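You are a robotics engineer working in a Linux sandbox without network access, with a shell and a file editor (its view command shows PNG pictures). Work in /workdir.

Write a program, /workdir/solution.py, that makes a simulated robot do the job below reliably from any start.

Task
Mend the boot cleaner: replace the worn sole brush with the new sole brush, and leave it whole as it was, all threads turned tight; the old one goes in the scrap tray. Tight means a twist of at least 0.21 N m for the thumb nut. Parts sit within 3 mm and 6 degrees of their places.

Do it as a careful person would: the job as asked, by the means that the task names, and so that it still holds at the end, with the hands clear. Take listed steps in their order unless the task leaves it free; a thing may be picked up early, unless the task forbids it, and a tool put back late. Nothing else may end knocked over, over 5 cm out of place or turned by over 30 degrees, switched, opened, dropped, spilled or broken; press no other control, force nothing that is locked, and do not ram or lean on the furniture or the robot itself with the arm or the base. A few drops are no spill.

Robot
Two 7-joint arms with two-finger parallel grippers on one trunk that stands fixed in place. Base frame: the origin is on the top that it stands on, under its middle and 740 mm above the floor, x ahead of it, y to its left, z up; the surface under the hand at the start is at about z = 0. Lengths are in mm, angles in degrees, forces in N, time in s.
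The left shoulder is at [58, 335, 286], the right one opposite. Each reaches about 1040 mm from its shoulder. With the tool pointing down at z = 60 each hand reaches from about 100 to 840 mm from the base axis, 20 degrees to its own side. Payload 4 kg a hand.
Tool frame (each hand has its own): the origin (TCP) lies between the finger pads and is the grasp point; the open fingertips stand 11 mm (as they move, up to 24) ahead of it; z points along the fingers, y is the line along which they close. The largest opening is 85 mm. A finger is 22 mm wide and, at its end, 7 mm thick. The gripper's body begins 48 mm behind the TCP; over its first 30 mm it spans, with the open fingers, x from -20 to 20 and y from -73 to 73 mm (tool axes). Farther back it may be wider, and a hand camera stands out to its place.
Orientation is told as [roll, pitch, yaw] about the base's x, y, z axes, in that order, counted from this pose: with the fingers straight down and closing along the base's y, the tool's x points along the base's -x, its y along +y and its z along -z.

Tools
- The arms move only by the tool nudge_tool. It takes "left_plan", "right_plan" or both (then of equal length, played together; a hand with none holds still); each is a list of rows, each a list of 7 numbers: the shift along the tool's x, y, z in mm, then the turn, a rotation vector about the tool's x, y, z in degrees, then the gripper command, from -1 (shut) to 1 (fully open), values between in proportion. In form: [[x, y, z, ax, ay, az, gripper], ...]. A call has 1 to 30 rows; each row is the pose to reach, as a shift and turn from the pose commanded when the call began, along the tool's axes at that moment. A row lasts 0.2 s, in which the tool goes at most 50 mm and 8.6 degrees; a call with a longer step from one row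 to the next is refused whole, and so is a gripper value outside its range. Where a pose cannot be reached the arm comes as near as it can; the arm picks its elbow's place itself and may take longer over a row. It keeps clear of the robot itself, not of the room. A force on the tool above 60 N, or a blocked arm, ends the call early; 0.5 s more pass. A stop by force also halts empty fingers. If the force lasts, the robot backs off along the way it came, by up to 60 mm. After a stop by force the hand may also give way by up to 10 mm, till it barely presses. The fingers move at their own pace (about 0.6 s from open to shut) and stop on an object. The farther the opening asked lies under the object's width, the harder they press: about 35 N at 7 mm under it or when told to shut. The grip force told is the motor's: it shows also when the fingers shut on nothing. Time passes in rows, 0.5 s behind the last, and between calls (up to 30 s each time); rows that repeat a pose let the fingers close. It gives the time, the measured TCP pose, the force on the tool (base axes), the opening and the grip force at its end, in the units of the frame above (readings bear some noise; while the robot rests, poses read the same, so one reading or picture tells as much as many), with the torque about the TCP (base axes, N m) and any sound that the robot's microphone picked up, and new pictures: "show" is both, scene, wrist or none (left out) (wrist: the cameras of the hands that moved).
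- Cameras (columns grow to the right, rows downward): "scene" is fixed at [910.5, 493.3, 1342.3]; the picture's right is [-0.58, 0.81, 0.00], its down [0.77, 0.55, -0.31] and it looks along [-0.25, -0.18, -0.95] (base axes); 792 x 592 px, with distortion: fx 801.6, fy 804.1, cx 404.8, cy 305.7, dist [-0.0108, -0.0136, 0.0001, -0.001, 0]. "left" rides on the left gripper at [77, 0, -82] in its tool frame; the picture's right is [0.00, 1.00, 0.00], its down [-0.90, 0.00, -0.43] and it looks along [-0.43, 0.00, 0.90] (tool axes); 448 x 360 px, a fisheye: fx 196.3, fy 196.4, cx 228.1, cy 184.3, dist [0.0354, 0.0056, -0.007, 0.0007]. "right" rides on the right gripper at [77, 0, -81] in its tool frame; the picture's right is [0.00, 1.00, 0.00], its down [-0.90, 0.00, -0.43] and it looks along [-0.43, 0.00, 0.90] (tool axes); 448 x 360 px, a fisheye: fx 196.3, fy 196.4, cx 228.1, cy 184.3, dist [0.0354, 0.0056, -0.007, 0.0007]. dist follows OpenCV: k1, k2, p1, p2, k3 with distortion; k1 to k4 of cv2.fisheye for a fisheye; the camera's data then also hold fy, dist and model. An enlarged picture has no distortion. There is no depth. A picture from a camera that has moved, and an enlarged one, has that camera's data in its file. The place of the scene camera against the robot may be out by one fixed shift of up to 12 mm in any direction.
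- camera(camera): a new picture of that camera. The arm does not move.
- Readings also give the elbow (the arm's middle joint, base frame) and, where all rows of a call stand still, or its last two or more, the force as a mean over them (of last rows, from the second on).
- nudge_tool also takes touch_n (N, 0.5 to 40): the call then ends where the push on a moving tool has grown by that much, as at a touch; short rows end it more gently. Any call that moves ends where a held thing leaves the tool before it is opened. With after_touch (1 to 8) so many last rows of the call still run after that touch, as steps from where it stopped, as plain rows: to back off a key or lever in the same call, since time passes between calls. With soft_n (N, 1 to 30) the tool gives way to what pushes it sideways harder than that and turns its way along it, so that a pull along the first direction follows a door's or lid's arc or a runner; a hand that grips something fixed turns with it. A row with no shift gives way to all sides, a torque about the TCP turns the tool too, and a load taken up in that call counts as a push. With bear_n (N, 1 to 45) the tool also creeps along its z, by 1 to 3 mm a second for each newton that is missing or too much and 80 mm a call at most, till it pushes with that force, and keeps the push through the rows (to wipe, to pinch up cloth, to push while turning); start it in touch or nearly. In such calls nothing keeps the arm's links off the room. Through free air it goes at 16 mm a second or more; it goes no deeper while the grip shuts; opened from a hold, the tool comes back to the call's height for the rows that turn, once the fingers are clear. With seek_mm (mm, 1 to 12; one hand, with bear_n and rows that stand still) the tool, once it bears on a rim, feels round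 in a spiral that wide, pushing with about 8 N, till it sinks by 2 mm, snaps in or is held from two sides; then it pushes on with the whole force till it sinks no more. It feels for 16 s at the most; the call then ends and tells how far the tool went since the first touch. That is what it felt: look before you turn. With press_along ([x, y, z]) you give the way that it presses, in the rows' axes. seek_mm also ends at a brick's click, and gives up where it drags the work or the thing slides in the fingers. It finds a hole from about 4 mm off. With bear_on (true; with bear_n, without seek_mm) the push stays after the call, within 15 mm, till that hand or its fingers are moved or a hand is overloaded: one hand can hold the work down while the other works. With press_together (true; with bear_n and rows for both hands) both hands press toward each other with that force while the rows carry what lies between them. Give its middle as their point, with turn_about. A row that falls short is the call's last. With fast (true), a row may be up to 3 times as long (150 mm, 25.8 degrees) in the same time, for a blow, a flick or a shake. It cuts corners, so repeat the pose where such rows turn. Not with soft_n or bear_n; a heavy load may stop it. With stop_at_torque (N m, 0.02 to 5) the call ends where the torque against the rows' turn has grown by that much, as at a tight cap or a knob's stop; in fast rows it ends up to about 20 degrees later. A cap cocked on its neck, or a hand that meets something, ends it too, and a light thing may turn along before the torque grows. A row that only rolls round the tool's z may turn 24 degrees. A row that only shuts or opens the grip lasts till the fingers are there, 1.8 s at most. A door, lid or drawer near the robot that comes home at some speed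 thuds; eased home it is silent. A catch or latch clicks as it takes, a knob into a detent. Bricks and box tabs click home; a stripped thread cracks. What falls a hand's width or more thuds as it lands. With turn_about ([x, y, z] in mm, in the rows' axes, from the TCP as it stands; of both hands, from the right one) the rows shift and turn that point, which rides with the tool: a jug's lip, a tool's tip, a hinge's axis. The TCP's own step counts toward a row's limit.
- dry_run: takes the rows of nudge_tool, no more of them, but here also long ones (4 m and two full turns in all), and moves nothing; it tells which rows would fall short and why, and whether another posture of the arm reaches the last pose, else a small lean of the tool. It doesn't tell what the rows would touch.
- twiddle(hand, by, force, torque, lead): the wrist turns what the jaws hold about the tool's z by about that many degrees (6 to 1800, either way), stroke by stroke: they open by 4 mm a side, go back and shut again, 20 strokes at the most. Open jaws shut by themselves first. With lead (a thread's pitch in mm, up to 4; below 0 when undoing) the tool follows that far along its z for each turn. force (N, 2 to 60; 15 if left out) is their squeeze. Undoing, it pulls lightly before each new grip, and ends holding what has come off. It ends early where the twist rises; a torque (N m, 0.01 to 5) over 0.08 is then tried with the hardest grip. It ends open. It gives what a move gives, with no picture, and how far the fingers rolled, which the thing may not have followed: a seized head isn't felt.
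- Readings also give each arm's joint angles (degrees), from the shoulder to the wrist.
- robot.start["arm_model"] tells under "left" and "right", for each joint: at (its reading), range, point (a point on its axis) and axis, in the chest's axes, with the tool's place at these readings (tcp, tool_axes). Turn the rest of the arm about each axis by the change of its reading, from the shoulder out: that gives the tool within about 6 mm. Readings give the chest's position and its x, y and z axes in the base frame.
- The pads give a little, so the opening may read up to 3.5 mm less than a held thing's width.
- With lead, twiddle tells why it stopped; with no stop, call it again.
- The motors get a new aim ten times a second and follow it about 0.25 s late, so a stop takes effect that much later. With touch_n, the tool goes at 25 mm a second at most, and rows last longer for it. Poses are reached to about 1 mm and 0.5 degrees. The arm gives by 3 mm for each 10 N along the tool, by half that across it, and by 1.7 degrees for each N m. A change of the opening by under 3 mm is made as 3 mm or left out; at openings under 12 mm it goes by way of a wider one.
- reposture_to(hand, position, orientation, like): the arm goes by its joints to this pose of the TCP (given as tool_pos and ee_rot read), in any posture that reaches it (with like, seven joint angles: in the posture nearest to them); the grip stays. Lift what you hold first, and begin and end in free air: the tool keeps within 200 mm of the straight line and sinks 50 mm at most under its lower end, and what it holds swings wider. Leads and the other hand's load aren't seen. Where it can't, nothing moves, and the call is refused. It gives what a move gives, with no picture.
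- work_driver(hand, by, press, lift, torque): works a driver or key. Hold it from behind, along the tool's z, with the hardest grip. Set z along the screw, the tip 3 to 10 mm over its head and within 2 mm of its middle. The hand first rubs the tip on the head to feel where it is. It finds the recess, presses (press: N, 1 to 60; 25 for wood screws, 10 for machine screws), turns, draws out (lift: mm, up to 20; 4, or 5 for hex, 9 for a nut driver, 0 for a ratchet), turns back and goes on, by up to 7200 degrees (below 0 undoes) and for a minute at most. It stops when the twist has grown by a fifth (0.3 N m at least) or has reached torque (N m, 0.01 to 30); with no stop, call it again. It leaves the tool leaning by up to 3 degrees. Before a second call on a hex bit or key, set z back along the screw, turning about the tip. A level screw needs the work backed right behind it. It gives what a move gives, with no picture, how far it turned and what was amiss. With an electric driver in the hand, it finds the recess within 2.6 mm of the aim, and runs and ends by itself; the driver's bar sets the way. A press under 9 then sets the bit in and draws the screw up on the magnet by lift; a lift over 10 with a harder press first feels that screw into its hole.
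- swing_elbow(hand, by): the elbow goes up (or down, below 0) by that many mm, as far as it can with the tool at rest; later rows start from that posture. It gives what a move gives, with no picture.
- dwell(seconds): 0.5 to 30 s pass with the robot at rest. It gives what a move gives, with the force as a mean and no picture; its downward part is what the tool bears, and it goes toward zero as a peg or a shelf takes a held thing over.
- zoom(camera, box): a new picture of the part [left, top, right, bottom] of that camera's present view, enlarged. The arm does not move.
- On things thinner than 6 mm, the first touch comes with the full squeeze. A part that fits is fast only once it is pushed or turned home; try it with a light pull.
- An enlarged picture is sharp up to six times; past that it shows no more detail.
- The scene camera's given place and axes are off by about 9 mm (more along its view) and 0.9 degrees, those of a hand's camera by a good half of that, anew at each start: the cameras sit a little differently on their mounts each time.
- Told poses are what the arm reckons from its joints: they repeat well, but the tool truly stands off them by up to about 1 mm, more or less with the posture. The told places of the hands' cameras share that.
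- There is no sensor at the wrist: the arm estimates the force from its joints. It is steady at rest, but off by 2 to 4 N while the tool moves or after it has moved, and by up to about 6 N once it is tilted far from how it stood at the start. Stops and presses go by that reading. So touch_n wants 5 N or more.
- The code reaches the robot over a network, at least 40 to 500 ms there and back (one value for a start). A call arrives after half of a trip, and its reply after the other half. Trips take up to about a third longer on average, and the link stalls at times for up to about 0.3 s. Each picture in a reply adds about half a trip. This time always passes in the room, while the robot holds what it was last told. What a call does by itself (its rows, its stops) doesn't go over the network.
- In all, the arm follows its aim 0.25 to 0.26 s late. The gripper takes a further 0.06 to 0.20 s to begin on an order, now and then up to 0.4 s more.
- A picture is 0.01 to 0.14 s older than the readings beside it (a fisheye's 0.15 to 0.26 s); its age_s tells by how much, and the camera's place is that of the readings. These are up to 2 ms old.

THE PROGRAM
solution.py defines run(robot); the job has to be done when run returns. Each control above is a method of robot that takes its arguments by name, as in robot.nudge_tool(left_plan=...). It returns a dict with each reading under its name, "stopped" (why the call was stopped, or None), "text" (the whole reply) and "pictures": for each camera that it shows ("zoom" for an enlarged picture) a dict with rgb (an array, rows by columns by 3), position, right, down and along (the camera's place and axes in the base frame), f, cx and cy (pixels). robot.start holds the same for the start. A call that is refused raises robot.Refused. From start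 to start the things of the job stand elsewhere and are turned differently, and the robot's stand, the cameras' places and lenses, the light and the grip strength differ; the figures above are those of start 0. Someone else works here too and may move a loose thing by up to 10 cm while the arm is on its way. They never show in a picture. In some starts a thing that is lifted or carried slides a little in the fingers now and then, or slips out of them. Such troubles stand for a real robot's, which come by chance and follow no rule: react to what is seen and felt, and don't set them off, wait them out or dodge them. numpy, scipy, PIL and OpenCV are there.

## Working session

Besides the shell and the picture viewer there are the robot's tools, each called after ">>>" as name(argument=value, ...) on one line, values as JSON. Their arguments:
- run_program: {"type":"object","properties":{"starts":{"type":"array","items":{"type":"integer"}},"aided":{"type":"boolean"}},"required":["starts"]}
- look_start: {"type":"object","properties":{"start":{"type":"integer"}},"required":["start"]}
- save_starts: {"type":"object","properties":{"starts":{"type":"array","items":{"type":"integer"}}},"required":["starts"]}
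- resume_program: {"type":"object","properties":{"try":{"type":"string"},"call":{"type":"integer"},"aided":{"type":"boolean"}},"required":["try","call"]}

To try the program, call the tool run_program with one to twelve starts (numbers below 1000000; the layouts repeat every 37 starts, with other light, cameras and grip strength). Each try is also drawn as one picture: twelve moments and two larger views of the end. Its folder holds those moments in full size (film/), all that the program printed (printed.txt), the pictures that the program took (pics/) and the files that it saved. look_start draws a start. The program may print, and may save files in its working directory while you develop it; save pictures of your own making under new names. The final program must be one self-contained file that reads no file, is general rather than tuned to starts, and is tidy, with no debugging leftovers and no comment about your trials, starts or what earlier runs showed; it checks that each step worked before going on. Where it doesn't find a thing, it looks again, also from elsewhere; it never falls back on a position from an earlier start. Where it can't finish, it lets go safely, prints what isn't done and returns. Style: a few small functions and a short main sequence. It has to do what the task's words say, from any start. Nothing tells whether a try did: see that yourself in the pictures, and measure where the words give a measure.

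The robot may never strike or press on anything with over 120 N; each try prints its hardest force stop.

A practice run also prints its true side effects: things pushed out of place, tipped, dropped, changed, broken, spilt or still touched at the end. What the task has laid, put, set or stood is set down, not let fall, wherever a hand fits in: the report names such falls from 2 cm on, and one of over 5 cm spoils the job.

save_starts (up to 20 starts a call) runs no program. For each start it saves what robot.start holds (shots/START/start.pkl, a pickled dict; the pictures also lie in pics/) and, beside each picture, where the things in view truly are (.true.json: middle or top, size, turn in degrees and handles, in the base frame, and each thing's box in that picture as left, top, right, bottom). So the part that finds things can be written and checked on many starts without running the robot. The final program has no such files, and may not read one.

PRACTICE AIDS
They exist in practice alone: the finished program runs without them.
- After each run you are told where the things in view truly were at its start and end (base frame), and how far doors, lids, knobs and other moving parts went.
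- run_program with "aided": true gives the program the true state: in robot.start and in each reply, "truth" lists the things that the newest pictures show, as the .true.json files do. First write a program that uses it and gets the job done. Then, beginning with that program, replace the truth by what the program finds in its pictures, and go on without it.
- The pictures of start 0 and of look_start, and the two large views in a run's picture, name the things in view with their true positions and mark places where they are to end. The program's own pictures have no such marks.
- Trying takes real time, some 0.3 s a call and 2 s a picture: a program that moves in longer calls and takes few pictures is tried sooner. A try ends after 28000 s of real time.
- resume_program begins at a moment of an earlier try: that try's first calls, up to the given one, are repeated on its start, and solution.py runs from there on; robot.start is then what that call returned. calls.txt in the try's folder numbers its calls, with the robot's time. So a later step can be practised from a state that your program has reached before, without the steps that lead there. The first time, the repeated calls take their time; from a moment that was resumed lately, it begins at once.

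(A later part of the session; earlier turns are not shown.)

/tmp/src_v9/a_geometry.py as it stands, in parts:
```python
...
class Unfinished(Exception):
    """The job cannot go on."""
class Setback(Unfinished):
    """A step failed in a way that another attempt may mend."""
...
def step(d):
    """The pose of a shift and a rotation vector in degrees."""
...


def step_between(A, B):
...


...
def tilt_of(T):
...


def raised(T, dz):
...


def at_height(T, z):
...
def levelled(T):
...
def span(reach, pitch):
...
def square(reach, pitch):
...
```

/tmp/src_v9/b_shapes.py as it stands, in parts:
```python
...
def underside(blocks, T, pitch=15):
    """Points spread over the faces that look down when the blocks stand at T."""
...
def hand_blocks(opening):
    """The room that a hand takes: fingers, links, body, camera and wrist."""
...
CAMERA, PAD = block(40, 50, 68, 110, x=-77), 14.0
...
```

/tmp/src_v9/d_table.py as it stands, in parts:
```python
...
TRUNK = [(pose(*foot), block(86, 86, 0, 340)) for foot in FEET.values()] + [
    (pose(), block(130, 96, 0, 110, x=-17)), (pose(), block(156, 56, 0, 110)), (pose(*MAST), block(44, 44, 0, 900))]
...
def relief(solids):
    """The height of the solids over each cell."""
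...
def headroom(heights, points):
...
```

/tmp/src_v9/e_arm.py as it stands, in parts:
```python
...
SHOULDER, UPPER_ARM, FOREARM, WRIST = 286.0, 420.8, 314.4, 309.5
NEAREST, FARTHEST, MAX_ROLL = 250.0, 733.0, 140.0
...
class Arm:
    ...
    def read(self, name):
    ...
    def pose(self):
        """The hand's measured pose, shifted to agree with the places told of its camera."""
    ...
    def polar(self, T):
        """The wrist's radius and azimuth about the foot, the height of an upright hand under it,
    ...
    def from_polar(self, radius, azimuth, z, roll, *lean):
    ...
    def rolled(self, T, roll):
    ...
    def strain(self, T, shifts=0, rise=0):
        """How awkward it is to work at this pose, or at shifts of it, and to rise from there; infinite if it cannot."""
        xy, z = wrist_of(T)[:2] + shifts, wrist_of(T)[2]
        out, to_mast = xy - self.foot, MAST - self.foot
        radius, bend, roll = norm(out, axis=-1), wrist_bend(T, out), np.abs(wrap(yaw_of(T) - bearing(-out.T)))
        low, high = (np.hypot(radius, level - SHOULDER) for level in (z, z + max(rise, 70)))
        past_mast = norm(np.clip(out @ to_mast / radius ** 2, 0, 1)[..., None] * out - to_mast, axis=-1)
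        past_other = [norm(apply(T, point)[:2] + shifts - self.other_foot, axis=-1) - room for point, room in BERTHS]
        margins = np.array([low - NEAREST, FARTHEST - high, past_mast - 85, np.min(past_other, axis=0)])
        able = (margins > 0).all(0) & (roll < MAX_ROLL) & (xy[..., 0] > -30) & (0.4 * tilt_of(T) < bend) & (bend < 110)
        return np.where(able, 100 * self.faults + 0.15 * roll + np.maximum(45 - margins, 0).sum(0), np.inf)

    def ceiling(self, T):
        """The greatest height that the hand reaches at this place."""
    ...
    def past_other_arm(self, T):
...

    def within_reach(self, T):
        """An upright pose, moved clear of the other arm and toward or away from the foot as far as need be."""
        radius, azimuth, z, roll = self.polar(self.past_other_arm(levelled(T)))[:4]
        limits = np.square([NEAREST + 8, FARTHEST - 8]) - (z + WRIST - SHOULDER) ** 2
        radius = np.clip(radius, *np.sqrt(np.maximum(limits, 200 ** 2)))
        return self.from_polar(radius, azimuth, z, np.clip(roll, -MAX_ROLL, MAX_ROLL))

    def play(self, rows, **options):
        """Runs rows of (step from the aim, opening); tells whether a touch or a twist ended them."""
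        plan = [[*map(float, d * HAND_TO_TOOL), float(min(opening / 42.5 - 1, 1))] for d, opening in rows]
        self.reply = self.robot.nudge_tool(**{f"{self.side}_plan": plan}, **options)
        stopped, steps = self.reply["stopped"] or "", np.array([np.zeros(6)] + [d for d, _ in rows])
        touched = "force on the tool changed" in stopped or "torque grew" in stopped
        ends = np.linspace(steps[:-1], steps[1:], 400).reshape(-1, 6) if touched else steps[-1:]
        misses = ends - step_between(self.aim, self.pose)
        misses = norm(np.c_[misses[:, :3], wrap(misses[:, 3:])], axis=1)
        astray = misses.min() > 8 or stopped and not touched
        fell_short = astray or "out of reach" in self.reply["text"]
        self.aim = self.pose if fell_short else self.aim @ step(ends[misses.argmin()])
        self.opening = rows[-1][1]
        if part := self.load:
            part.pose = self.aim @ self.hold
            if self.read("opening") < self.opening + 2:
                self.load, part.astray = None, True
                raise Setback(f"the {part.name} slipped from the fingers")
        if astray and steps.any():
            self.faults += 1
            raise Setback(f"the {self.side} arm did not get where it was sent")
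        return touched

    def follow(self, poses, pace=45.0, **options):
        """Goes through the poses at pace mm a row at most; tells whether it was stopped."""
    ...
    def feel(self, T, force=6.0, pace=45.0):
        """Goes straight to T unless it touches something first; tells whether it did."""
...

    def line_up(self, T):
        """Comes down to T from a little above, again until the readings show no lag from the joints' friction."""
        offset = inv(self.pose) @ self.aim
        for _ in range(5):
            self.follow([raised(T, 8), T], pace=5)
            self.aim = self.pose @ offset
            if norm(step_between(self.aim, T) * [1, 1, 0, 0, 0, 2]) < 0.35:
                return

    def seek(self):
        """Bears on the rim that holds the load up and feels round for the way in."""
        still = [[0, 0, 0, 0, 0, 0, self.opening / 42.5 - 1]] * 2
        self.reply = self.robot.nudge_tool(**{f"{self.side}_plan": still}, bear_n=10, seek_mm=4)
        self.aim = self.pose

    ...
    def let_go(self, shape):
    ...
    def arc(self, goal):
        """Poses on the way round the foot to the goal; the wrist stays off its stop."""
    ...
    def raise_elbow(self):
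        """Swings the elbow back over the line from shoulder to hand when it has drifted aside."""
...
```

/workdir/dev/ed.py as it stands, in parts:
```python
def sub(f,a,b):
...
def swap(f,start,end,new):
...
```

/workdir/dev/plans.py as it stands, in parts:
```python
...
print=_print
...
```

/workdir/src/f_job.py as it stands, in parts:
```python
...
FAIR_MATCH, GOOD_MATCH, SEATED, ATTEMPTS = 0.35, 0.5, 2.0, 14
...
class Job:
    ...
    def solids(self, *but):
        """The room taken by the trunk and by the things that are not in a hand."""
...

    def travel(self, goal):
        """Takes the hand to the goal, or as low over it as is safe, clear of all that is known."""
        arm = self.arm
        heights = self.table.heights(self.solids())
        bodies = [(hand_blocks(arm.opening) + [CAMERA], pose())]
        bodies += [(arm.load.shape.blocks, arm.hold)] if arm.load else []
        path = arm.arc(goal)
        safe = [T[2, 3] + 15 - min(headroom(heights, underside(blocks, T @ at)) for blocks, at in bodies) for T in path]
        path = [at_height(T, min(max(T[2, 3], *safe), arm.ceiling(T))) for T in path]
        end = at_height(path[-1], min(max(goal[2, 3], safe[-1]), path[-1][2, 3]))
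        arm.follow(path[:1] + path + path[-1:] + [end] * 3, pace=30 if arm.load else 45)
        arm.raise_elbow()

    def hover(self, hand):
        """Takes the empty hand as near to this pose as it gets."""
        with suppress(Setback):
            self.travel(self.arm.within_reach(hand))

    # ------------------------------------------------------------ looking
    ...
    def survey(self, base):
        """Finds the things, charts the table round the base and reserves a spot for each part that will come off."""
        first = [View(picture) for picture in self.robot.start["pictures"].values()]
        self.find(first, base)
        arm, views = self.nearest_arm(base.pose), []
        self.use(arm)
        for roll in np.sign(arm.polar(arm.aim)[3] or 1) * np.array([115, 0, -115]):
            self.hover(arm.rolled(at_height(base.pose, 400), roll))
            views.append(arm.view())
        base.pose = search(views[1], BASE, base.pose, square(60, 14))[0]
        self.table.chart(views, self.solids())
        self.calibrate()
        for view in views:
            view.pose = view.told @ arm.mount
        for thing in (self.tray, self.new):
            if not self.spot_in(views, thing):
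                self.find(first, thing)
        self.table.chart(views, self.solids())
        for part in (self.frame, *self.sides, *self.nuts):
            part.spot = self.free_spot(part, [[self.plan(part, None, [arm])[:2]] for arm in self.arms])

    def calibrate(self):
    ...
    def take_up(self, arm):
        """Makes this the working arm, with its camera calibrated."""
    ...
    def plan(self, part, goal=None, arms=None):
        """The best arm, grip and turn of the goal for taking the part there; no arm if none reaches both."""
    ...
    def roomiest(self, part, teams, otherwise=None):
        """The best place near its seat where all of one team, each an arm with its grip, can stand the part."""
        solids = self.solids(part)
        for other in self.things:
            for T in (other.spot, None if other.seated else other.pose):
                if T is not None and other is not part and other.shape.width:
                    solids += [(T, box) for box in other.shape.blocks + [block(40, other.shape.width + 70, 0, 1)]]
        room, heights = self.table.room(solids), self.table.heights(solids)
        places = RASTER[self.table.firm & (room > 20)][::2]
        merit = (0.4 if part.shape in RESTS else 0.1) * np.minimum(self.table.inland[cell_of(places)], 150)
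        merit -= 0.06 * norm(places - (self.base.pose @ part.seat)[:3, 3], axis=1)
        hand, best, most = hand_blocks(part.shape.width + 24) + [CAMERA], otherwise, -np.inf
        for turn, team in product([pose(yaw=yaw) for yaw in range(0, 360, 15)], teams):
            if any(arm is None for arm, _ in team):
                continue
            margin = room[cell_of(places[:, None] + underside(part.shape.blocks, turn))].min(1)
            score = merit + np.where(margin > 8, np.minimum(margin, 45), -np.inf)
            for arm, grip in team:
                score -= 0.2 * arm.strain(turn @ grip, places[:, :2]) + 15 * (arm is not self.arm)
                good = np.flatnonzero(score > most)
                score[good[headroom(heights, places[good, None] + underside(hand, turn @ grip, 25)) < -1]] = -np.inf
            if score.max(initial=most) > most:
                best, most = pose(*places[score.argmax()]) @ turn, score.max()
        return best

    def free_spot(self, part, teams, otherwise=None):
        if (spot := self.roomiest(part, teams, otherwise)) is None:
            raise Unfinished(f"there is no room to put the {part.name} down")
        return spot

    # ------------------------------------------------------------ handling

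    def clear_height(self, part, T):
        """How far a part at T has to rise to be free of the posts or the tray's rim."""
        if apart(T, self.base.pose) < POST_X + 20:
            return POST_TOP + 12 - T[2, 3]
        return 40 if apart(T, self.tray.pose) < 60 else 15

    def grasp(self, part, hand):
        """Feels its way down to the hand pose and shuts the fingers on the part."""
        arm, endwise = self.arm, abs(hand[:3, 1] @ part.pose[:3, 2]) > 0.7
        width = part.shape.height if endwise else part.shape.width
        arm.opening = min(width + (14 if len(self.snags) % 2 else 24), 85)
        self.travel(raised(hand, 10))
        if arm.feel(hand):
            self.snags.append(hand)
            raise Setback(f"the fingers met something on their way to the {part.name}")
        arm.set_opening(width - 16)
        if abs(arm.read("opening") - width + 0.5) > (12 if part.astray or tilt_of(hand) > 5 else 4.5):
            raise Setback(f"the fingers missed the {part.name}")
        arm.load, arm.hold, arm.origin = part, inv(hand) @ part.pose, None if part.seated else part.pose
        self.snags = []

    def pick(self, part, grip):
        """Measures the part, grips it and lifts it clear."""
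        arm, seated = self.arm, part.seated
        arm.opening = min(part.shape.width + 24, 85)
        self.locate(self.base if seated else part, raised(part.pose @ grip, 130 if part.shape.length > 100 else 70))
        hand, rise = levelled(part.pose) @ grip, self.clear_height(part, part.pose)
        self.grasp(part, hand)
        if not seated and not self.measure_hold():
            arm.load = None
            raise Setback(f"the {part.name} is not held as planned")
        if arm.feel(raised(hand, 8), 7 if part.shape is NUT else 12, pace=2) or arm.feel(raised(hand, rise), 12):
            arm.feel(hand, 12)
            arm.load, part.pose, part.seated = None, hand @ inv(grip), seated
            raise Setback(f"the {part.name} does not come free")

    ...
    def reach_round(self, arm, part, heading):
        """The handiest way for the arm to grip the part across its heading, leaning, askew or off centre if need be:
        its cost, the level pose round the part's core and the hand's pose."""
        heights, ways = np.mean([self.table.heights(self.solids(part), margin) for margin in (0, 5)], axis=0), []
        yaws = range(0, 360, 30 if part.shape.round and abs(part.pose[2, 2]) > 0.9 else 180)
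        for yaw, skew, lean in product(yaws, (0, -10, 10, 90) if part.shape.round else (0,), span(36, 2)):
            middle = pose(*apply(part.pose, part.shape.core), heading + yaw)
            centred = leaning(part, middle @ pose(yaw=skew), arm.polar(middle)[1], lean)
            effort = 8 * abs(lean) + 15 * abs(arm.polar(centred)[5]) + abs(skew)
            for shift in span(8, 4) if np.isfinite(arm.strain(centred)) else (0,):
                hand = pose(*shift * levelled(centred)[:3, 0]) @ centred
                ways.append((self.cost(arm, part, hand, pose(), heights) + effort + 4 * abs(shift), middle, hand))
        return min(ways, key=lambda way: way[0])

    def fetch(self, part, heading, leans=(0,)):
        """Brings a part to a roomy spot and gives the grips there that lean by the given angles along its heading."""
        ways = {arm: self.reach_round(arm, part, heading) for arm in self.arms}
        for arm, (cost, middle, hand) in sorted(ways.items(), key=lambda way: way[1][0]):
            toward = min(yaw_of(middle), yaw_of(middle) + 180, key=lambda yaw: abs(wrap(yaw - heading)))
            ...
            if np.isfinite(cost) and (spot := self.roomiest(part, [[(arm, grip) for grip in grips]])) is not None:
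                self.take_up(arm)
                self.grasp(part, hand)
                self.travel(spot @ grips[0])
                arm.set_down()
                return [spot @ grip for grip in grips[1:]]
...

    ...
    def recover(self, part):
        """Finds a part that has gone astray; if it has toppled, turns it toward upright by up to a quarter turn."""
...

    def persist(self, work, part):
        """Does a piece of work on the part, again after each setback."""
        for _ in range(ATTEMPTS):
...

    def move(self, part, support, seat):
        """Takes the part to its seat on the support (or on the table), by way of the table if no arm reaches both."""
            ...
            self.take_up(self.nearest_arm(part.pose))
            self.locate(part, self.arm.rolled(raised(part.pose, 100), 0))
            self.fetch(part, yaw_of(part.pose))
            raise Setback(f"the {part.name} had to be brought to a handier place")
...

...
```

```bash
cd /workdir; cat > /tmp/e.py <<'E'
exec(open('/workdir/dev/ed.py').read())
swap('e_arm.py','    def line_up(self','    def seek(self','''    def line_up(self, T):
        """Comes down to T from a little above, again until the readings show no lag from the joints' friction."""
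        offset, aim = inv(self.pose) @ self.aim, T
        for _ in range(5):
            self.follow([raised(aim, 8), aim], pace=5)
            lag = step_between(self.pose @ offset, T) * [1, 1, 0, 0, 0, 1]
            if norm(lag * [1, 1, 1, 2, 2, 2]) < 0.35:
                return
            aim = aim @ step(lag)

''')
swap('e_arm.py','    def within_reach(self','    def play(self','''    def drawn_in(self, T):
        """The pose, moved toward or away from the foot as far as need be for the arm to reach it."""
        radius, azimuth, z, *turns = self.polar(T)
        limits = np.square([NEAREST + 8, FARTHEST - 8]) - (z + WRIST - SHOULDER) ** 2
        return self.from_polar(np.clip(radius, *np.sqrt(np.maximum(limits, 200 ** 2))), azimuth, z, *turns)

    def within_reach(self, T):
        """The upright pose nearest to T that the arm reaches, clear of the other arm."""
        T = self.drawn_in(self.past_other_arm(levelled(T)))
        return self.rolled(T, np.clip(self.polar(T)[3], -MAX_ROLL, MAX_ROLL))

''')
sub('e_arm.py','''        return np.where(able, 100 * self.faults + 0.15 * roll + np.maximum(45 - margins, 0).sum(0), np.inf)''',
'''        unease = np.maximum(45 - margins, 0).sum(0) + 0.5 * np.maximum(100 - margins[1], 0)
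        return np.where(able, 100 * self.faults + 0.15 * roll + unease, np.inf)''')
swap('f_job.py','    def travel(self','    def hover(self','''    def travel(self, goal):
        """Takes the hand to the goal, or as low over it as is safe, clear of all that is known."""
        arm, load = self.arm, self.arm.load
        heights, bodies = self.table.heights(self.solids()), [(hand_blocks(arm.opening) + [CAMERA], pose())]
        if load:
            bodies.append((load.shape.blocks, arm.hold))
            heights[heights > 0] += 0.3 * load.shape.length * load.astray  # an unsure hold may let it hang lower
            if headroom(relief(TRUNK), underside(load.shape.blocks, load.pose)) < -30:  # under the trunk's beam
                arm.feel(pose(*60 * arm.aim[:2, 3] / norm(arm.aim[:2, 3])) @ arm.aim)
        path = arm.arc(goal)
        safe = [T[2, 3] + 15 - min(headroom(heights, underside(blocks, T @ at)) for blocks, at in bodies) for T in path]
        path = [at_height(T, max(T[2, 3], *safe)) for T in path]
        first, last = (at_height(T, min(T[2, 3], arm.ceiling(T))) for T in (path[0], path[-1]))
        end = at_height(last, min(max(goal[2, 3], safe[-1]), last[2, 3]))
        arm.follow([first, *map(arm.drawn_in, path), last, end, end, end], pace=30 if load else 45)
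        arm.raise_elbow()

''')
sub('f_job.py','''            part.spot = self.free_spot(part, [[self.plan(part, None, [arm])[:2]] for arm in self.arms])
''','''            self.reserve(part)
''')
sub('f_job.py','''    # ------------------------------------------------------------ handling
''','''    def reserve(self, part):
        part.spot = self.free_spot(part, [[self.plan(part, None, [arm])[:2]] for arm in self.arms])

    # ------------------------------------------------------------ handling
''')
sub('f_job.py','"""The best place near its seat where all','"""The best place near the part where all')
sub('f_job.py','can stand the part."""','can stand it."""')
sub('f_job.py','''        merit -= 0.06 * norm(places - (self.base.pose @ part.seat)[:3, 3], axis=1)
''','''        merit += 0.3 * np.minimum(norm(places, axis=1), 240) - 0.06 * norm(places - part.pose[:3, 3], axis=1)
''')
sub('f_job.py','''        self.travel(raised(hand, 10))
        if arm.feel(hand):
            self.snags.append(hand)
            raise Setback(f"the fingers met something on their way to the {part.name}")
''','''        self.snags.append(hand)
        self.travel(raised(hand, 10))
        if arm.feel(hand):
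            raise Setback(f"the fingers met something on their way to the {part.name}")
        self.snags = []
''')
sub('f_job.py','(12 if part.astray or tilt_of(hand) > 5 else 4.5)','(12 if part.astray else 4.5)')
sub('f_job.py','''None if part.seated else part.pose
        self.snags = []
''','''None if part.seated else part.pose
''')
sub('f_job.py','''        self.grasp(part, hand)
        if not seated and''','''        if not seated and np.isinf(arm.strain(hand)):
            raise Setback(f"the {part.name} has moved out of the {arm.side} hand's reach")
        self.grasp(part, hand)
        if not seated and''')
sub('f_job.py','''            for shift in span(8, 4) if np.isfinite(arm.strain(centred)) else (0,):''','''            for shift in span(2, 1) * max(4, part.shape.length / 9) if np.isfinite(arm.strain(centred)) else (0,):''')
sub('f_job.py','''                self.take_up(arm)
                self.grasp(part, hand)
                self.travel(spot''','''                self.take_up(arm)
                part.astray = True
                self.grasp(part, hand)
                self.travel(spot''')
sub('f_job.py','self.arm.rolled(raised(part.pose, 100), 0))\n            self.fetch','self.arm.rolled(raised(part.pose, 120), 0))\n            self.fetch')
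swap('f_job.py','    def persist(self','    def move(self','''    def make_room(self, part):
        """Stands elsewhere the loose parts that the fingers keep meeting on their way to this one."""
        hand = underside(hand_blocks(85), self.snags[-1])
        for other in (self.new, self.frame, *self.sides, *self.nuts):
            if other is not part and not other.seated and headroom(relief(other.solids), hand) < 0:
                self.snags = []
                self.reserve(other)
                self.persist(self.lay_down, other, may_make_room=False)

    def persist(self, work, part, may_make_room=True):
        """Does a piece of work on the part, again after each setback."""
        for _ in range(ATTEMPTS):
            try:
                if may_make_room and len(self.snags) > 2:
                    self.make_room(part)
                if not part.astray:
                    return work(part)
                self.recover(part)
            except Setback as setback:
                print(f"{setback}; trying again")
                with suppress(Setback):
                    if part.shape.width and not self.arm.load:
                        self.arm.let_go(part.shape)
        raise Unfinished(f"the {part.name} could not be brought to its place")

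''')
E
python3 /tmp/e.py; awk 'length>120' src/*.py; cat dev/plans.py
```

```text
exec(open('/workdir/dev/replay.py').read())
import json
print=_print
class R: pass
for i in range(27):
    t=json.load(open(glob.glob(f'/workdir/shots/{i}/pics/*scene*.true.json')[0])); t=t if isinstance(t,list) else t.get('things') or list(t.values())[0]
    d={x['name']:x for x in t}; f=lambda x:pose(*(x.get('centre') or x.get('top'))[:2],0,x['yaw'])
    r=R(); r.start=pickle.load(open(f'/workdir/shots/{i}/start.pkl','rb')); j=Job(r); j.table.tall[:]=False
    j.base.pose=f(d['boot cleaner base']); j.new.pose=f(d['new sole brush']); j.tray.pose=f(d.get('scrap') or d['scrap tray'])
    a=lambda p:(p[0].side[0] if p[0] else '-')
    print(i,''.join(a(j.plan(p)) for p in (*j.nuts,*j.sides,j.frame,j.worn,j.new)),'worn',a(j.plan(j.worn,j.tray.pose@pose(z=4))),'new',a(j.plan(j.new,j.base.pose@pose(z=14))),end=' ')
    j.worn.pose=j.tray.pose@pose(z=4); print('tray',a(j.plan(j.worn)),end=' | ' if i%3<2 else '\n')
```

```bash
cd /workdir; python3 dev/build.py; rm -rf /tmp/src_v10; cp -r src /tmp/src_v10; python3 -m pyflakes src/f_job.py 2>&1 | head -3; python3 dev/plans.py 2>&1 | tail -10
```

```text
python3.13: No module named pyflakes
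0 llllllr worn l new - tray l | 1 rlrlllr worn l new r tray l | 2 lllllrr worn l new r tray l
3 rlllllr worn l new r tray l | 4 rrrlrrr worn l new r tray l | 5 rlllrrr worn l new r tray l
6 llllllr worn l new r tray l | 7 llrlllr worn l new r tray l | 8 llrlllr worn - new l tray r
9 rrrlrrr worn r new r tray r | 10 rlrlrrl worn r new l tray r | 11 llllllr worn l new l tray l
12 llrlllr worn l new r tray l | 13 llrlrrr worn l new r tray l | 14 rlrrrr- worn r new - tray r
15 llrlllr worn l new r tray l | 16 rlllllr worn l new r tray l | 17 rrrrlll worn r new l tray r
18 llrlrrr worn l new r tray l | 19 rlrlrrr worn r new r tray r | 20 llllllr worn l new l tray l
21 rlrlllr worn l new r tray l | 22 llllllr worn l new r tray l | 23 llllllr worn l new r tray l
24 llllllr worn l new r tray l | 25 rlllrrr worn l new r tray l | 26 rlllllr worn l new r tray l
```

>>> run_program(starts=[54,87,88,38,39,41,43,44,45,46,49,50], aided=true)

```text
start 54: the program ran to its end; ended at 1103 s after 419 calls; force stops 0; side effects: none; picture: runs/039_start54/film.png
truly, at the start (base frame, mm): boot cleaner base middle [283.0, -252.0, 62.0], turned 93.0 degrees; keeper frame middle [283.0, -252.0, 42.0], turned 93.0 degrees; new sole brush middle [257.0, 79.0, 20.0], turned -31.0 degrees; side brush middle [288.0, -340.0, 71.0], turned 93.0 degrees; side brush middle [279.0, -164.0, 71.0], turned -87.0 degrees; thumb nut middle [288.0, -352.0, 117.0], turned 93.0 degrees; thumb nut middle [278.0, -152.0, 117.0], turned 93.0 degrees; worn sole brush middle [283.0, -252.0, 34.0], turned 93.0 degrees; scrap top [325.0, -530.0, 4.0], turned 90.0 degrees; scrap tray middle [325.0, -530.0, 15.0], turned 90.0 degrees
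truly, at the end (base frame, mm): boot cleaner base middle [283.0, -252.0, 62.0], turned 93.0 degrees; keeper frame middle [284.0, -252.0, 42.0], turned 93.0 degrees; new sole brush middle [283.0, -252.0, 34.0], turned -87.0 degrees; side brush middle [288.0, -339.0, 71.0], turned 93.0 degrees; side brush middle [279.0, -163.0, 71.0], turned -87.0 degrees; thumb nut middle [288.0, -352.0, 117.0], turned 87.0 degrees; thumb nut middle [278.0, -152.0, 117.0], turned 71.0 degrees; worn sole brush middle [326.0, -530.0, 24.0], turned 90.0 degrees; scrap top [325.0, -530.0, 4.0], turned 90.0 degrees; scrap tray middle [325.0, -530.0, 15.0], turned 90.0 degrees
>> The boot cleaner is mended.
calls 419 time 1102.6 cpu 23

start 87: the program ran to its end; ended at 1468 s after 552 calls; force stops 0; side effects: none; picture: runs/039_start87/film.png
truly, at the start (base frame, mm): boot cleaner base middle [202.0, -31.0, 62.0], turned 81.0 degrees; keeper frame middle [202.0, -31.0, 42.0], turned 81.0 degrees; new sole brush middle [253.0, 225.0, 20.0], turned 102.0 degrees; side brush middle [188.0, -118.0, 71.0], turned 81.0 degrees; side brush middle [217.0, 56.0, 71.0], turned -99.0 degrees; thumb nut middle [186.0, -129.0, 117.0], turned 81.0 degrees; thumb nut middle [219.0, 68.0, 117.0], turned 81.0 degrees; worn sole brush middle [202.0, -31.0, 34.0], turned 81.0 degrees; scrap top [225.0, -330.0, 4.0], turned 90.0 degrees; scrap tray middle [225.0, -330.0, 15.0], turned 90.0 degrees
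truly, at the end (base frame, mm): boot cleaner base middle [202.0, -31.0, 62.0], turned 81.0 degrees; keeper frame middle [202.0, -31.0, 42.0], turned 81.0 degrees; new sole brush middle [202.0, -31.0, 34.0], turned 81.0 degrees; side brush middle [44.0, -236.0, 25.0], turned 168.0 degrees; side brush middle [124.0, 186.0, 38.0], turned -150.0 degrees; thumb nut middle [84.0, 95.0, 8.0], turned 120.0 degrees; thumb nut middle [204.0, 161.0, 8.0], turned 45.0 degrees; worn sole brush middle [225.0, -330.0, 24.0], turned 90.0 degrees; scrap top [225.0, -330.0, 4.0], turned 90.0 degrees
>> the side brush did not come down on its place; trying again
>> the side brush slipped from the fingers; trying again
>> the right arm did not get where it was sent; trying again
>> the right arm did not get where it was sent; trying again
>> the right arm did not get where it was sent; trying again
>> the right arm did not get where it was sent; trying again
>> the right arm did not get where it was sent; trying again
>> the right arm did not get where it was sent; trying again
>> the right arm did not get where it was sent; trying again
>> the right arm did not get where it was sent; trying again
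>> the right arm did not get where it was sent; trying again
>> the right arm did not get where it was sent; trying again
>> the right arm did not get where it was sent; trying again
>> the right arm did not get where it was sent; trying again
>> Stopped: the side brush could not be brought to its place. Not done: put in the side brush, put in the side brush, put on the thumb nut, put on the thumb nut.
calls 552 time 1468.0 cpu 39

start 88: the program ran to its end; ended at 932 s after 323 calls; force stops 0; side effects: none; picture: runs/039_start88/film.png
truly, at the start (base frame, mm): boot cleaner base middle [542.0, -107.0, 62.0], turned -19.0 degrees; keeper frame middle [542.0, -107.0, 42.0], turned -19.0 degrees; new sole brush middle [913.0, -217.0, 20.0], turned 88.0 degrees; side brush middle [459.0, -78.0, 71.0], turned -19.0 degrees; side brush middle [626.0, -135.0, 71.0], turned 161.0 degrees; thumb nut middle [448.0, -74.0, 117.0], turned -19.0 degrees; thumb nut middle [637.0, -139.0, 117.0], turned -19.0 degrees; worn sole brush middle [542.0, -107.0, 34.0], turned -19.0 degrees; scrap top [399.0, -296.0, 4.0], turned -1.0 degrees; leaflet middle [429.0, 191.0, 133.0], turned -7.0 degrees; scrap tray middle [399.0, -296.0, 15.0], turned -1.0 degrees
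truly, at the end (base frame, mm): boot cleaner base middle [542.0, -107.0, 62.0], turned -19.0 degrees; keeper frame middle [315.0, -70.0, 12.0], turned 91.0 degrees; new sole brush middle [567.0, -358.0, 37.0], turned 5.0 degrees; side brush middle [209.0, 42.0, 38.0], turned -180.0 degrees; side brush middle [702.0, -262.0, 38.0], turned -134.0 degrees; thumb nut middle [641.0, 6.0, 8.0], turned -34.0 degrees; thumb nut middle [575.0, -259.0, 8.0], turned -13.0 degrees; worn sole brush middle [399.0, -296.0, 24.0], turned -2.0 degrees; scrap top [399.0, -296.0, 4.0], turned -1.0 degrees; scrap tray middle [399.0, -296.0, 15.0], turned -1.0 degrees
>> the side brush slipped from the fingers; trying again
>> the right arm did not get where it was sent; trying again
>> the new sole brush has moved out of the right hand's reach; trying again
>> the new sole brush had to be brought to a handier place; trying again
>> the new sole brush did not come down on its place; trying again
>> the new sole brush did not come down on its place; trying again
>> the new sole brush did not come down on its place; trying again
>> the new sole brush did not come down on its place; trying again
>> the new sole brush did not come down on its place; trying again
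>> the new sole brush did not come down on its place; trying again
>> the new sole brush did not come down on its place; trying again
>> the new sole brush did not come down on its place; trying again
>> the new sole brush did not come down on its place; trying again
>> Stopped: the new sole brush could not be brought to its place. Not done: put in the new sole brush, put in the keeper frame, put in the side brush, put in the side brush, put on the thumb nut, put on the thumb nut.
calls 323 time 931.9 cpu 31

start 38: the program ran to its end; ended at 1217 s after 435 calls; force stops 0; side effects: none; picture: runs/039_start38/film.png
truly, at the start (base frame, mm): boot cleaner base middle [209.0, -38.0, 62.0], turned 95.0 degrees; keeper frame middle [209.0, -38.0, 42.0], turned 95.0 degrees; new sole brush middle [216.0, 288.0, 20.0], turned -20.0 degrees; side brush middle [217.0, -125.0, 71.0], turned 95.0 degrees; side brush middle [201.0, 50.0, 71.0], turned -85.0 degrees; thumb nut middle [218.0, -137.0, 117.0], turned 95.0 degrees; thumb nut middle [200.0, 62.0, 117.0], turned 95.0 degrees; worn sole brush middle [209.0, -38.0, 34.0], turned 95.0 degrees; scrap top [275.0, -380.0, 4.0], turned 90.0 degrees; scrap tray middle [275.0, -380.0, 15.0], turned 90.0 degrees
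truly, at the end (base frame, mm): boot cleaner base middle [209.0, -38.0, 62.0], turned 95.0 degrees; keeper frame middle [209.0, -37.0, 42.0], turned 95.0 degrees; new sole brush middle [209.0, -38.0, 34.0], turned -85.0 degrees; side brush middle [218.0, -126.0, 71.0], turned 95.0 degrees; side brush middle [202.0, 50.0, 71.0], turned -86.0 degrees; thumb nut middle [218.0, -137.0, 117.0], turned 66.0 degrees; thumb nut middle [200.0, 62.0, 117.0], turned 72.0 degrees; worn sole brush middle [275.0, -379.0, 24.0], turned 90.0 degrees; scrap top [275.0, -380.0, 4.0], turned 90.0 degrees; scrap tray middle [275.0, -380.0, 15.0], turned 90.0 degrees; leaflet middle [-181.0, -12.0, 133.0], turned 87.0 degrees
>> the fingers met something on their way to the new sole brush; trying again
>> the fingers met something on their way to the new sole brush; trying again
>> the new sole brush had to be brought to a handier place; trying again
>> The boot cleaner is mended.
calls 435 time 1217.4 cpu 24

start 39: the program ran to its end; ended at 1135 s after 431 calls; force stops 0; side effects: none; picture: runs/039_start39/film.png
truly, at the start (base frame, mm): boot cleaner base middle [544.0, 64.0, 62.0], turned -150.0 degrees; keeper frame middle [544.0, 64.0, 42.0], turned -150.0 degrees; new sole brush middle [278.0, 220.0, 20.0], turned 176.0 degrees; side brush middle [620.0, 108.0, 71.0], turned -150.0 degrees; side brush middle [467.0, 20.0, 71.0], turned 30.0 degrees; thumb nut middle [631.0, 114.0, 117.0], turned -150.0 degrees; thumb nut middle [457.0, 14.0, 117.0], turned -150.0 degrees; worn sole brush middle [544.0, 64.0, 34.0], turned -150.0 degrees; scrap top [780.0, 275.0, 4.0], turned 180.0 degrees; leaflet middle [350.0, -246.0, 133.0], turned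 166.0 degrees
truly, at the end (base frame, mm): boot cleaner base middle [544.0, 64.0, 62.0], turned -150.0 degrees; keeper frame middle [544.0, 64.0, 42.0], turned -150.0 degrees; new sole brush middle [544.0, 64.0, 34.0], turned -150.0 degrees; side brush middle [620.0, 107.0, 71.0], turned -150.0 degrees; side brush middle [467.0, 20.0, 71.0], turned 30.0 degrees; thumb nut middle [631.0, 114.0, 117.0], turned -170.0 degrees; thumb nut middle [457.0, 14.0, 117.0], turned -165.0 degrees; worn sole brush middle [781.0, 276.0, 24.0], turned -180.0 degrees; scrap top [780.0, 275.0, 4.0], turned 180.0 degrees; scrap tray middle [780.0, 275.0, 15.0], turned 180.0 degrees
>> the side brush did not come down on its place; trying again
>> The boot cleaner is mended.
calls 431 time 1134.7 cpu 25

start 41: the program ran to its end; ended at 1122 s after 416 calls; force stops 0; side effects: none; picture: runs/039_start41/film.png
truly, at the start (base frame, mm): boot cleaner base middle [209.0, 5.0, 62.0], turned 59.0 degrees; keeper frame middle [209.0, 5.0, 42.0], turned 59.0 degrees; new sole brush middle [242.0, 315.0, 20.0], turned 64.0 degrees; side brush middle [164.0, -71.0, 71.0], turned 59.0 degrees; side brush middle [254.0, 81.0, 71.0], turned -121.0 degrees; thumb nut middle [158.0, -81.0, 117.0], turned 59.0 degrees; thumb nut middle [261.0, 91.0, 117.0], turned 59.0 degrees; worn sole brush middle [209.0, 5.0, 34.0], turned 59.0 degrees; scrap top [275.0, -280.0, 4.0], turned 90.0 degrees; scrap tray middle [275.0, -280.0, 15.0], turned 90.0 degrees
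truly, at the end (base frame, mm): boot cleaner base middle [209.0, 5.0, 62.0], turned 59.0 degrees; keeper frame middle [209.0, 6.0, 42.0], turned 59.0 degrees; new sole brush middle [209.0, 5.0, 34.0], turned 59.0 degrees; side brush middle [164.0, -70.0, 71.0], turned 59.0 degrees; side brush middle [254.0, 81.0, 71.0], turned -121.0 degrees; thumb nut middle [158.0, -81.0, 117.0], turned 46.0 degrees; thumb nut middle [260.0, 91.0, 117.0], turned 43.0 degrees; worn sole brush middle [275.0, -280.0, 24.0], turned 90.0 degrees; scrap top [275.0, -280.0, 4.0], turned 90.0 degrees; scrap tray middle [275.0, -280.0, 15.0], turned 90.0 degrees
>> the fingers met something on their way to the new sole brush; trying again
>> The boot cleaner is mended.
calls 416 time 1121.4 cpu 23

start 43: the program ran to its end; ended at 1307 s after 467 calls; force stops 0; side effects: none; picture: runs/039_start43/film.png
truly, at the start (base frame, mm): boot cleaner base middle [460.0, 181.0, 62.0], turned 143.0 degrees; keeper frame middle [460.0, 181.0, 42.0], turned 143.0 degrees; new sole brush middle [202.0, 206.0, 20.0], turned -93.0 degrees; side brush middle [530.0, 127.0, 71.0], turned 143.0 degrees; side brush middle [390.0, 234.0, 71.0], turned -37.0 degrees; thumb nut middle [539.0, 120.0, 117.0], turned 143.0 degrees; thumb nut middle [380.0, 241.0, 117.0], turned 143.0 degrees; worn sole brush middle [460.0, 181.0, 34.0], turned 143.0 degrees; scrap top [780.0, 275.0, 4.0], turned 180.0 degrees; leaflet middle [445.0, -200.0, 133.0], turned -175.0 degrees
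truly, at the end (base frame, mm): boot cleaner base middle [460.0, 181.0, 62.0], turned 143.0 degrees; keeper frame middle [459.0, 181.0, 42.0], turned 142.0 degrees; new sole brush middle [460.0, 180.0, 34.0], turned 143.0 degrees; side brush middle [529.0, 127.0, 71.0], turned 143.0 degrees; side brush middle [390.0, 234.0, 71.0], turned -37.0 degrees; thumb nut middle [539.0, 120.0, 117.0], turned 180.0 degrees; thumb nut middle [380.0, 241.0, 117.0], turned 129.0 degrees; worn sole brush middle [780.0, 274.0, 24.0], turned -180.0 degrees; scrap top [780.0, 275.0, 4.0], turned 180.0 degrees; leaflet middle [445.0, -200.0, 133.0], turned -175.0 degrees; scrap tray middle [780.0, 275.0, 15.0], turned 180.0 degrees
>> the thumb nut slipped from the fingers; trying again
>> The boot cleaner is mended.
calls 467 time 1306.7 cpu 35

start 44: the program ran to its end; ended at 1162 s after 405 calls; force stops 0; side effects: none; picture: runs/039_start44/film.png
truly, at the start (base frame, mm): boot cleaner base middle [487.0, 79.0, 62.0], turned -175.0 degrees; keeper frame middle [487.0, 79.0, 42.0], turned -175.0 degrees; new sole brush middle [182.0, 249.0, 20.0], turned -101.0 degrees; side brush middle [575.0, 86.0, 71.0], turned -175.0 degrees; side brush middle [399.0, 71.0, 71.0], turned 5.0 degrees; thumb nut middle [587.0, 87.0, 117.0], turned -175.0 degrees; thumb nut middle [388.0, 70.0, 117.0], turned -175.0 degrees; worn sole brush middle [487.0, 79.0, 34.0], turned -175.0 degrees; scrap top [780.0, 275.0, 4.0], turned 180.0 degrees; leaflet middle [491.0, -186.0, 133.0], turned -174.0 degrees
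truly, at the end (base frame, mm): boot cleaner base middle [487.0, 79.0, 62.0], turned -175.0 degrees; keeper frame middle [488.0, 79.0, 42.0], turned -175.0 degrees; new sole brush middle [487.0, 79.0, 34.0], turned -175.0 degrees; side brush middle [575.0, 86.0, 71.0], turned -175.0 degrees; side brush middle [399.0, 71.0, 71.0], turned 5.0 degrees; thumb nut middle [587.0, 87.0, 117.0], turned 167.0 degrees; thumb nut middle [388.0, 70.0, 117.0], turned 160.0 degrees; worn sole brush middle [779.0, 275.0, 24.0], turned -180.0 degrees; scrap top [780.0, 275.0, 4.0], turned 180.0 degrees; leaflet middle [491.0, -186.0, 133.0], turned -174.0 degrees; scrap tray middle [780.0, 275.0, 15.0], turned 180.0 degrees
>> The boot cleaner is mended.
calls 405 time 1161.6 cpu 24

start 45: the program ran to its end; ended at 1318 s after 456 calls; force stops 0; side effects: none; picture: runs/039_start45/film.png
truly, at the start (base frame, mm): boot cleaner base middle [232.0, -233.0, 62.0], turned 93.0 degrees; keeper frame middle [232.0, -233.0, 42.0], turned 93.0 degrees; new sole brush middle [242.0, 28.0, 20.0], turned 60.0 degrees; side brush middle [236.0, -321.0, 71.0], turned 93.0 degrees; side brush middle [228.0, -144.0, 71.0], turned -87.0 degrees; thumb nut middle [236.0, -332.0, 117.0], turned 93.0 degrees; thumb nut middle [228.0, -133.0, 117.0], turned 93.0 degrees; worn sole brush middle [232.0, -233.0, 34.0], turned 93.0 degrees; scrap top [225.0, -530.0, 4.0], turned 90.0 degrees; scrap tray middle [225.0, -530.0, 15.0], turned 90.0 degrees
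truly, at the end (base frame, mm): boot cleaner base middle [232.0, -233.0, 62.0], turned 93.0 degrees; keeper frame middle [232.0, -233.0, 42.0], turned 93.0 degrees; new sole brush middle [232.0, -232.0, 34.0], turned 92.0 degrees; side brush middle [236.0, -321.0, 71.0], turned 92.0 degrees; side brush middle [229.0, -145.0, 71.0], turned -87.0 degrees; thumb nut middle [236.0, -333.0, 117.0], turned 66.0 degrees; thumb nut middle [227.0, -133.0, 117.0], turned 71.0 degrees; worn sole brush middle [228.0, -528.0, 24.0], turned 91.0 degrees; scrap top [225.0, -530.0, 4.0], turned 90.0 degrees; scrap tray middle [225.0, -530.0, 15.0], turned 90.0 degrees
>> The boot cleaner is mended.
calls 456 time 1317.7 cpu 23

start 46: the program ran to its end; ended at 1097 s after 405 calls; force stops 0; side effects: none; picture: runs/039_start46/film.png
truly, at the start (base frame, mm): boot cleaner base middle [210.0, 40.0, 62.0], turned 22.0 degrees; keeper frame middle [210.0, 40.0, 42.0], turned 22.0 degrees; new sole brush middle [326.0, 284.0, 20.0], turned -134.0 degrees; side brush middle [128.0, 7.0, 71.0], turned 22.0 degrees; side brush middle [292.0, 73.0, 71.0], turned -158.0 degrees; thumb nut middle [118.0, 2.0, 117.0], turned 22.0 degrees; thumb nut middle [303.0, 77.0, 117.0], turned 22.0 degrees; worn sole brush middle [210.0, 40.0, 34.0], turned 22.0 degrees; scrap top [375.0, -280.0, 4.0], turned 90.0 degrees; scrap tray middle [375.0, -280.0, 15.0], turned 90.0 degrees
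truly, at the end (base frame, mm): boot cleaner base middle [210.0, 40.0, 62.0], turned 22.0 degrees; keeper frame middle [209.0, 40.0, 42.0], turned 22.0 degrees; new sole brush middle [211.0, 40.0, 34.0], turned -158.0 degrees; side brush middle [128.0, 7.0, 71.0], turned 23.0 degrees; side brush middle [292.0, 74.0, 71.0], turned -158.0 degrees; thumb nut middle [118.0, 2.0, 117.0], turned 6.0 degrees; thumb nut middle [303.0, 77.0, 117.0], turned -29.0 degrees; worn sole brush middle [376.0, -281.0, 24.0], turned 90.0 degrees; scrap top [375.0, -280.0, 4.0], turned 90.0 degrees; scrap tray middle [375.0, -280.0, 15.0], turned 90.0 degrees
>> The boot cleaner is mended.
calls 405 time 1097.2 cpu 22

start 49: the program ran to its end; ended at 1055 s after 398 calls; force stops 0; side effects: none; picture: runs/039_start49/film.png
truly, at the start (base frame, mm): boot cleaner base middle [483.0, 137.0, 62.0], turned -175.0 degrees; keeper frame middle [483.0, 137.0, 42.0], turned -175.0 degrees; new sole brush middle [266.0, 281.0, 20.0], turned -73.0 degrees; side brush middle [571.0, 144.0, 71.0], turned -175.0 degrees; side brush middle [395.0, 130.0, 71.0], turned 5.0 degrees; thumb nut middle [583.0, 145.0, 117.0], turned -175.0 degrees; thumb nut middle [383.0, 129.0, 117.0], turned -175.0 degrees; worn sole brush middle [483.0, 137.0, 34.0], turned -175.0 degrees; scrap top [780.0, 275.0, 4.0], turned 180.0 degrees; leaflet middle [567.0, -209.0, 133.0], turned -175.0 degrees
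truly, at the end (base frame, mm): boot cleaner base middle [483.0, 137.0, 62.0], turned -176.0 degrees; keeper frame middle [484.0, 137.0, 42.0], turned -175.0 degrees; new sole brush middle [483.0, 138.0, 34.0], turned -176.0 degrees; side brush middle [571.0, 144.0, 71.0], turned -176.0 degrees; side brush middle [395.0, 130.0, 71.0], turned 5.0 degrees; thumb nut middle [583.0, 145.0, 117.0], turned 166.0 degrees; thumb nut middle [383.0, 130.0, 117.0], turned 159.0 degrees; worn sole brush middle [780.0, 273.0, 24.0], turned 180.0 degrees; scrap top [780.0, 275.0, 4.0], turned 180.0 degrees; scrap tray middle [780.0, 275.0, 15.0], turned 180.0 degrees; leaflet middle [567.0, -209.0, 133.0], turned -175.0 degrees
>> The boot cleaner is mended.
calls 398 time 1055.0 cpu 24

start 50: the program ran to its end; ended at 1230 s after 463 calls; force stops 0; side effects: none; picture: runs/039_start50/film.png
truly, at the start (base frame, mm): boot cleaner base middle [202.0, -31.0, 62.0], turned 81.0 degrees; keeper frame middle [202.0, -31.0, 42.0], turned 81.0 degrees; new sole brush middle [253.0, 225.0, 20.0], turned 102.0 degrees; side brush middle [188.0, -118.0, 71.0], turned 81.0 degrees; side brush middle [217.0, 56.0, 71.0], turned -99.0 degrees; thumb nut middle [186.0, -129.0, 117.0], turned 81.0 degrees; thumb nut middle [219.0, 68.0, 117.0], turned 81.0 degrees; worn sole brush middle [202.0, -31.0, 34.0], turned 81.0 degrees; scrap top [225.0, -330.0, 4.0], turned 90.0 degrees; scrap tray middle [225.0, -330.0, 15.0], turned 90.0 degrees
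truly, at the end (base frame, mm): boot cleaner base middle [202.0, -31.0, 62.0], turned 81.0 degrees; keeper frame middle [202.0, -31.0, 42.0], turned 81.0 degrees; new sole brush middle [202.0, -30.0, 34.0], turned 80.0 degrees; side brush middle [187.0, -118.0, 71.0], turned 81.0 degrees; side brush middle [216.0, 56.0, 71.0], turned -99.0 degrees; thumb nut middle [186.0, -129.0, 117.0], turned 67.0 degrees; thumb nut middle [218.0, 68.0, 117.0], turned 23.0 degrees; worn sole brush middle [224.0, -330.0, 24.0], turned 90.0 degrees; scrap top [225.0, -330.0, 4.0], turned 90.0 degrees
>> the side brush slipped from the fingers; trying again
>> The boot cleaner is mended.
calls 463 time 1229.4 cpu 26
```

```bash
cd /workdir; ls; ls runs | tail -30; wc -l src/*.py; cat dev/why.sh dev/lg.sh
```

```text
__pycache__
dev
pics
runs
shots
solution.py
src
start0
036_start90
037_start74
037_start78
037_start80
037_start83
037_start89
038_start54
038_start55
038_start58
038_start60
038_start61
038_start62
038_start74
038_start78
038_start81
038_start83
038_start87
038_start88
039_start38
039_start39
039_start41
039_start43
039_start44
039_start45
039_start46
039_start49
039_start50
039_start54
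039_start87
039_start88
   94 src/a_geometry.py
  126 src/b_shapes.py
  212 src/c_vision.py
   77 src/d_table.py
  206 src/e_arm.py
  597 src/f_job.py
 1312 total
#!/bin/bash
# why.sh run pattern before after [width]
grep -m1 -B$3 -A$4 "$2" /workdir/runs/$1/log.txt | grep -v "zoom" | sed -e "s/'touch_n': //; s/  */ /g; s/\[ /[/g; s/q3,7 /q/; s/'bear_n': 10, //" | cut -c1-${5:-250}
#!/bin/bash
# lg.sh run from to : log lines between calls
awk -v a=$2 -v b=$3 '/^  #/{n=substr($1,2)+0} n>=a&&n<=b' /workdir/runs/$1/log.txt | grep -v '^  #[0-9]* zoom' | sed -e "s/'touch_n': //; s/The call was stopped//; s/  */ /g; s/\[ /[/g" | cut -c1-${4:-170}
```

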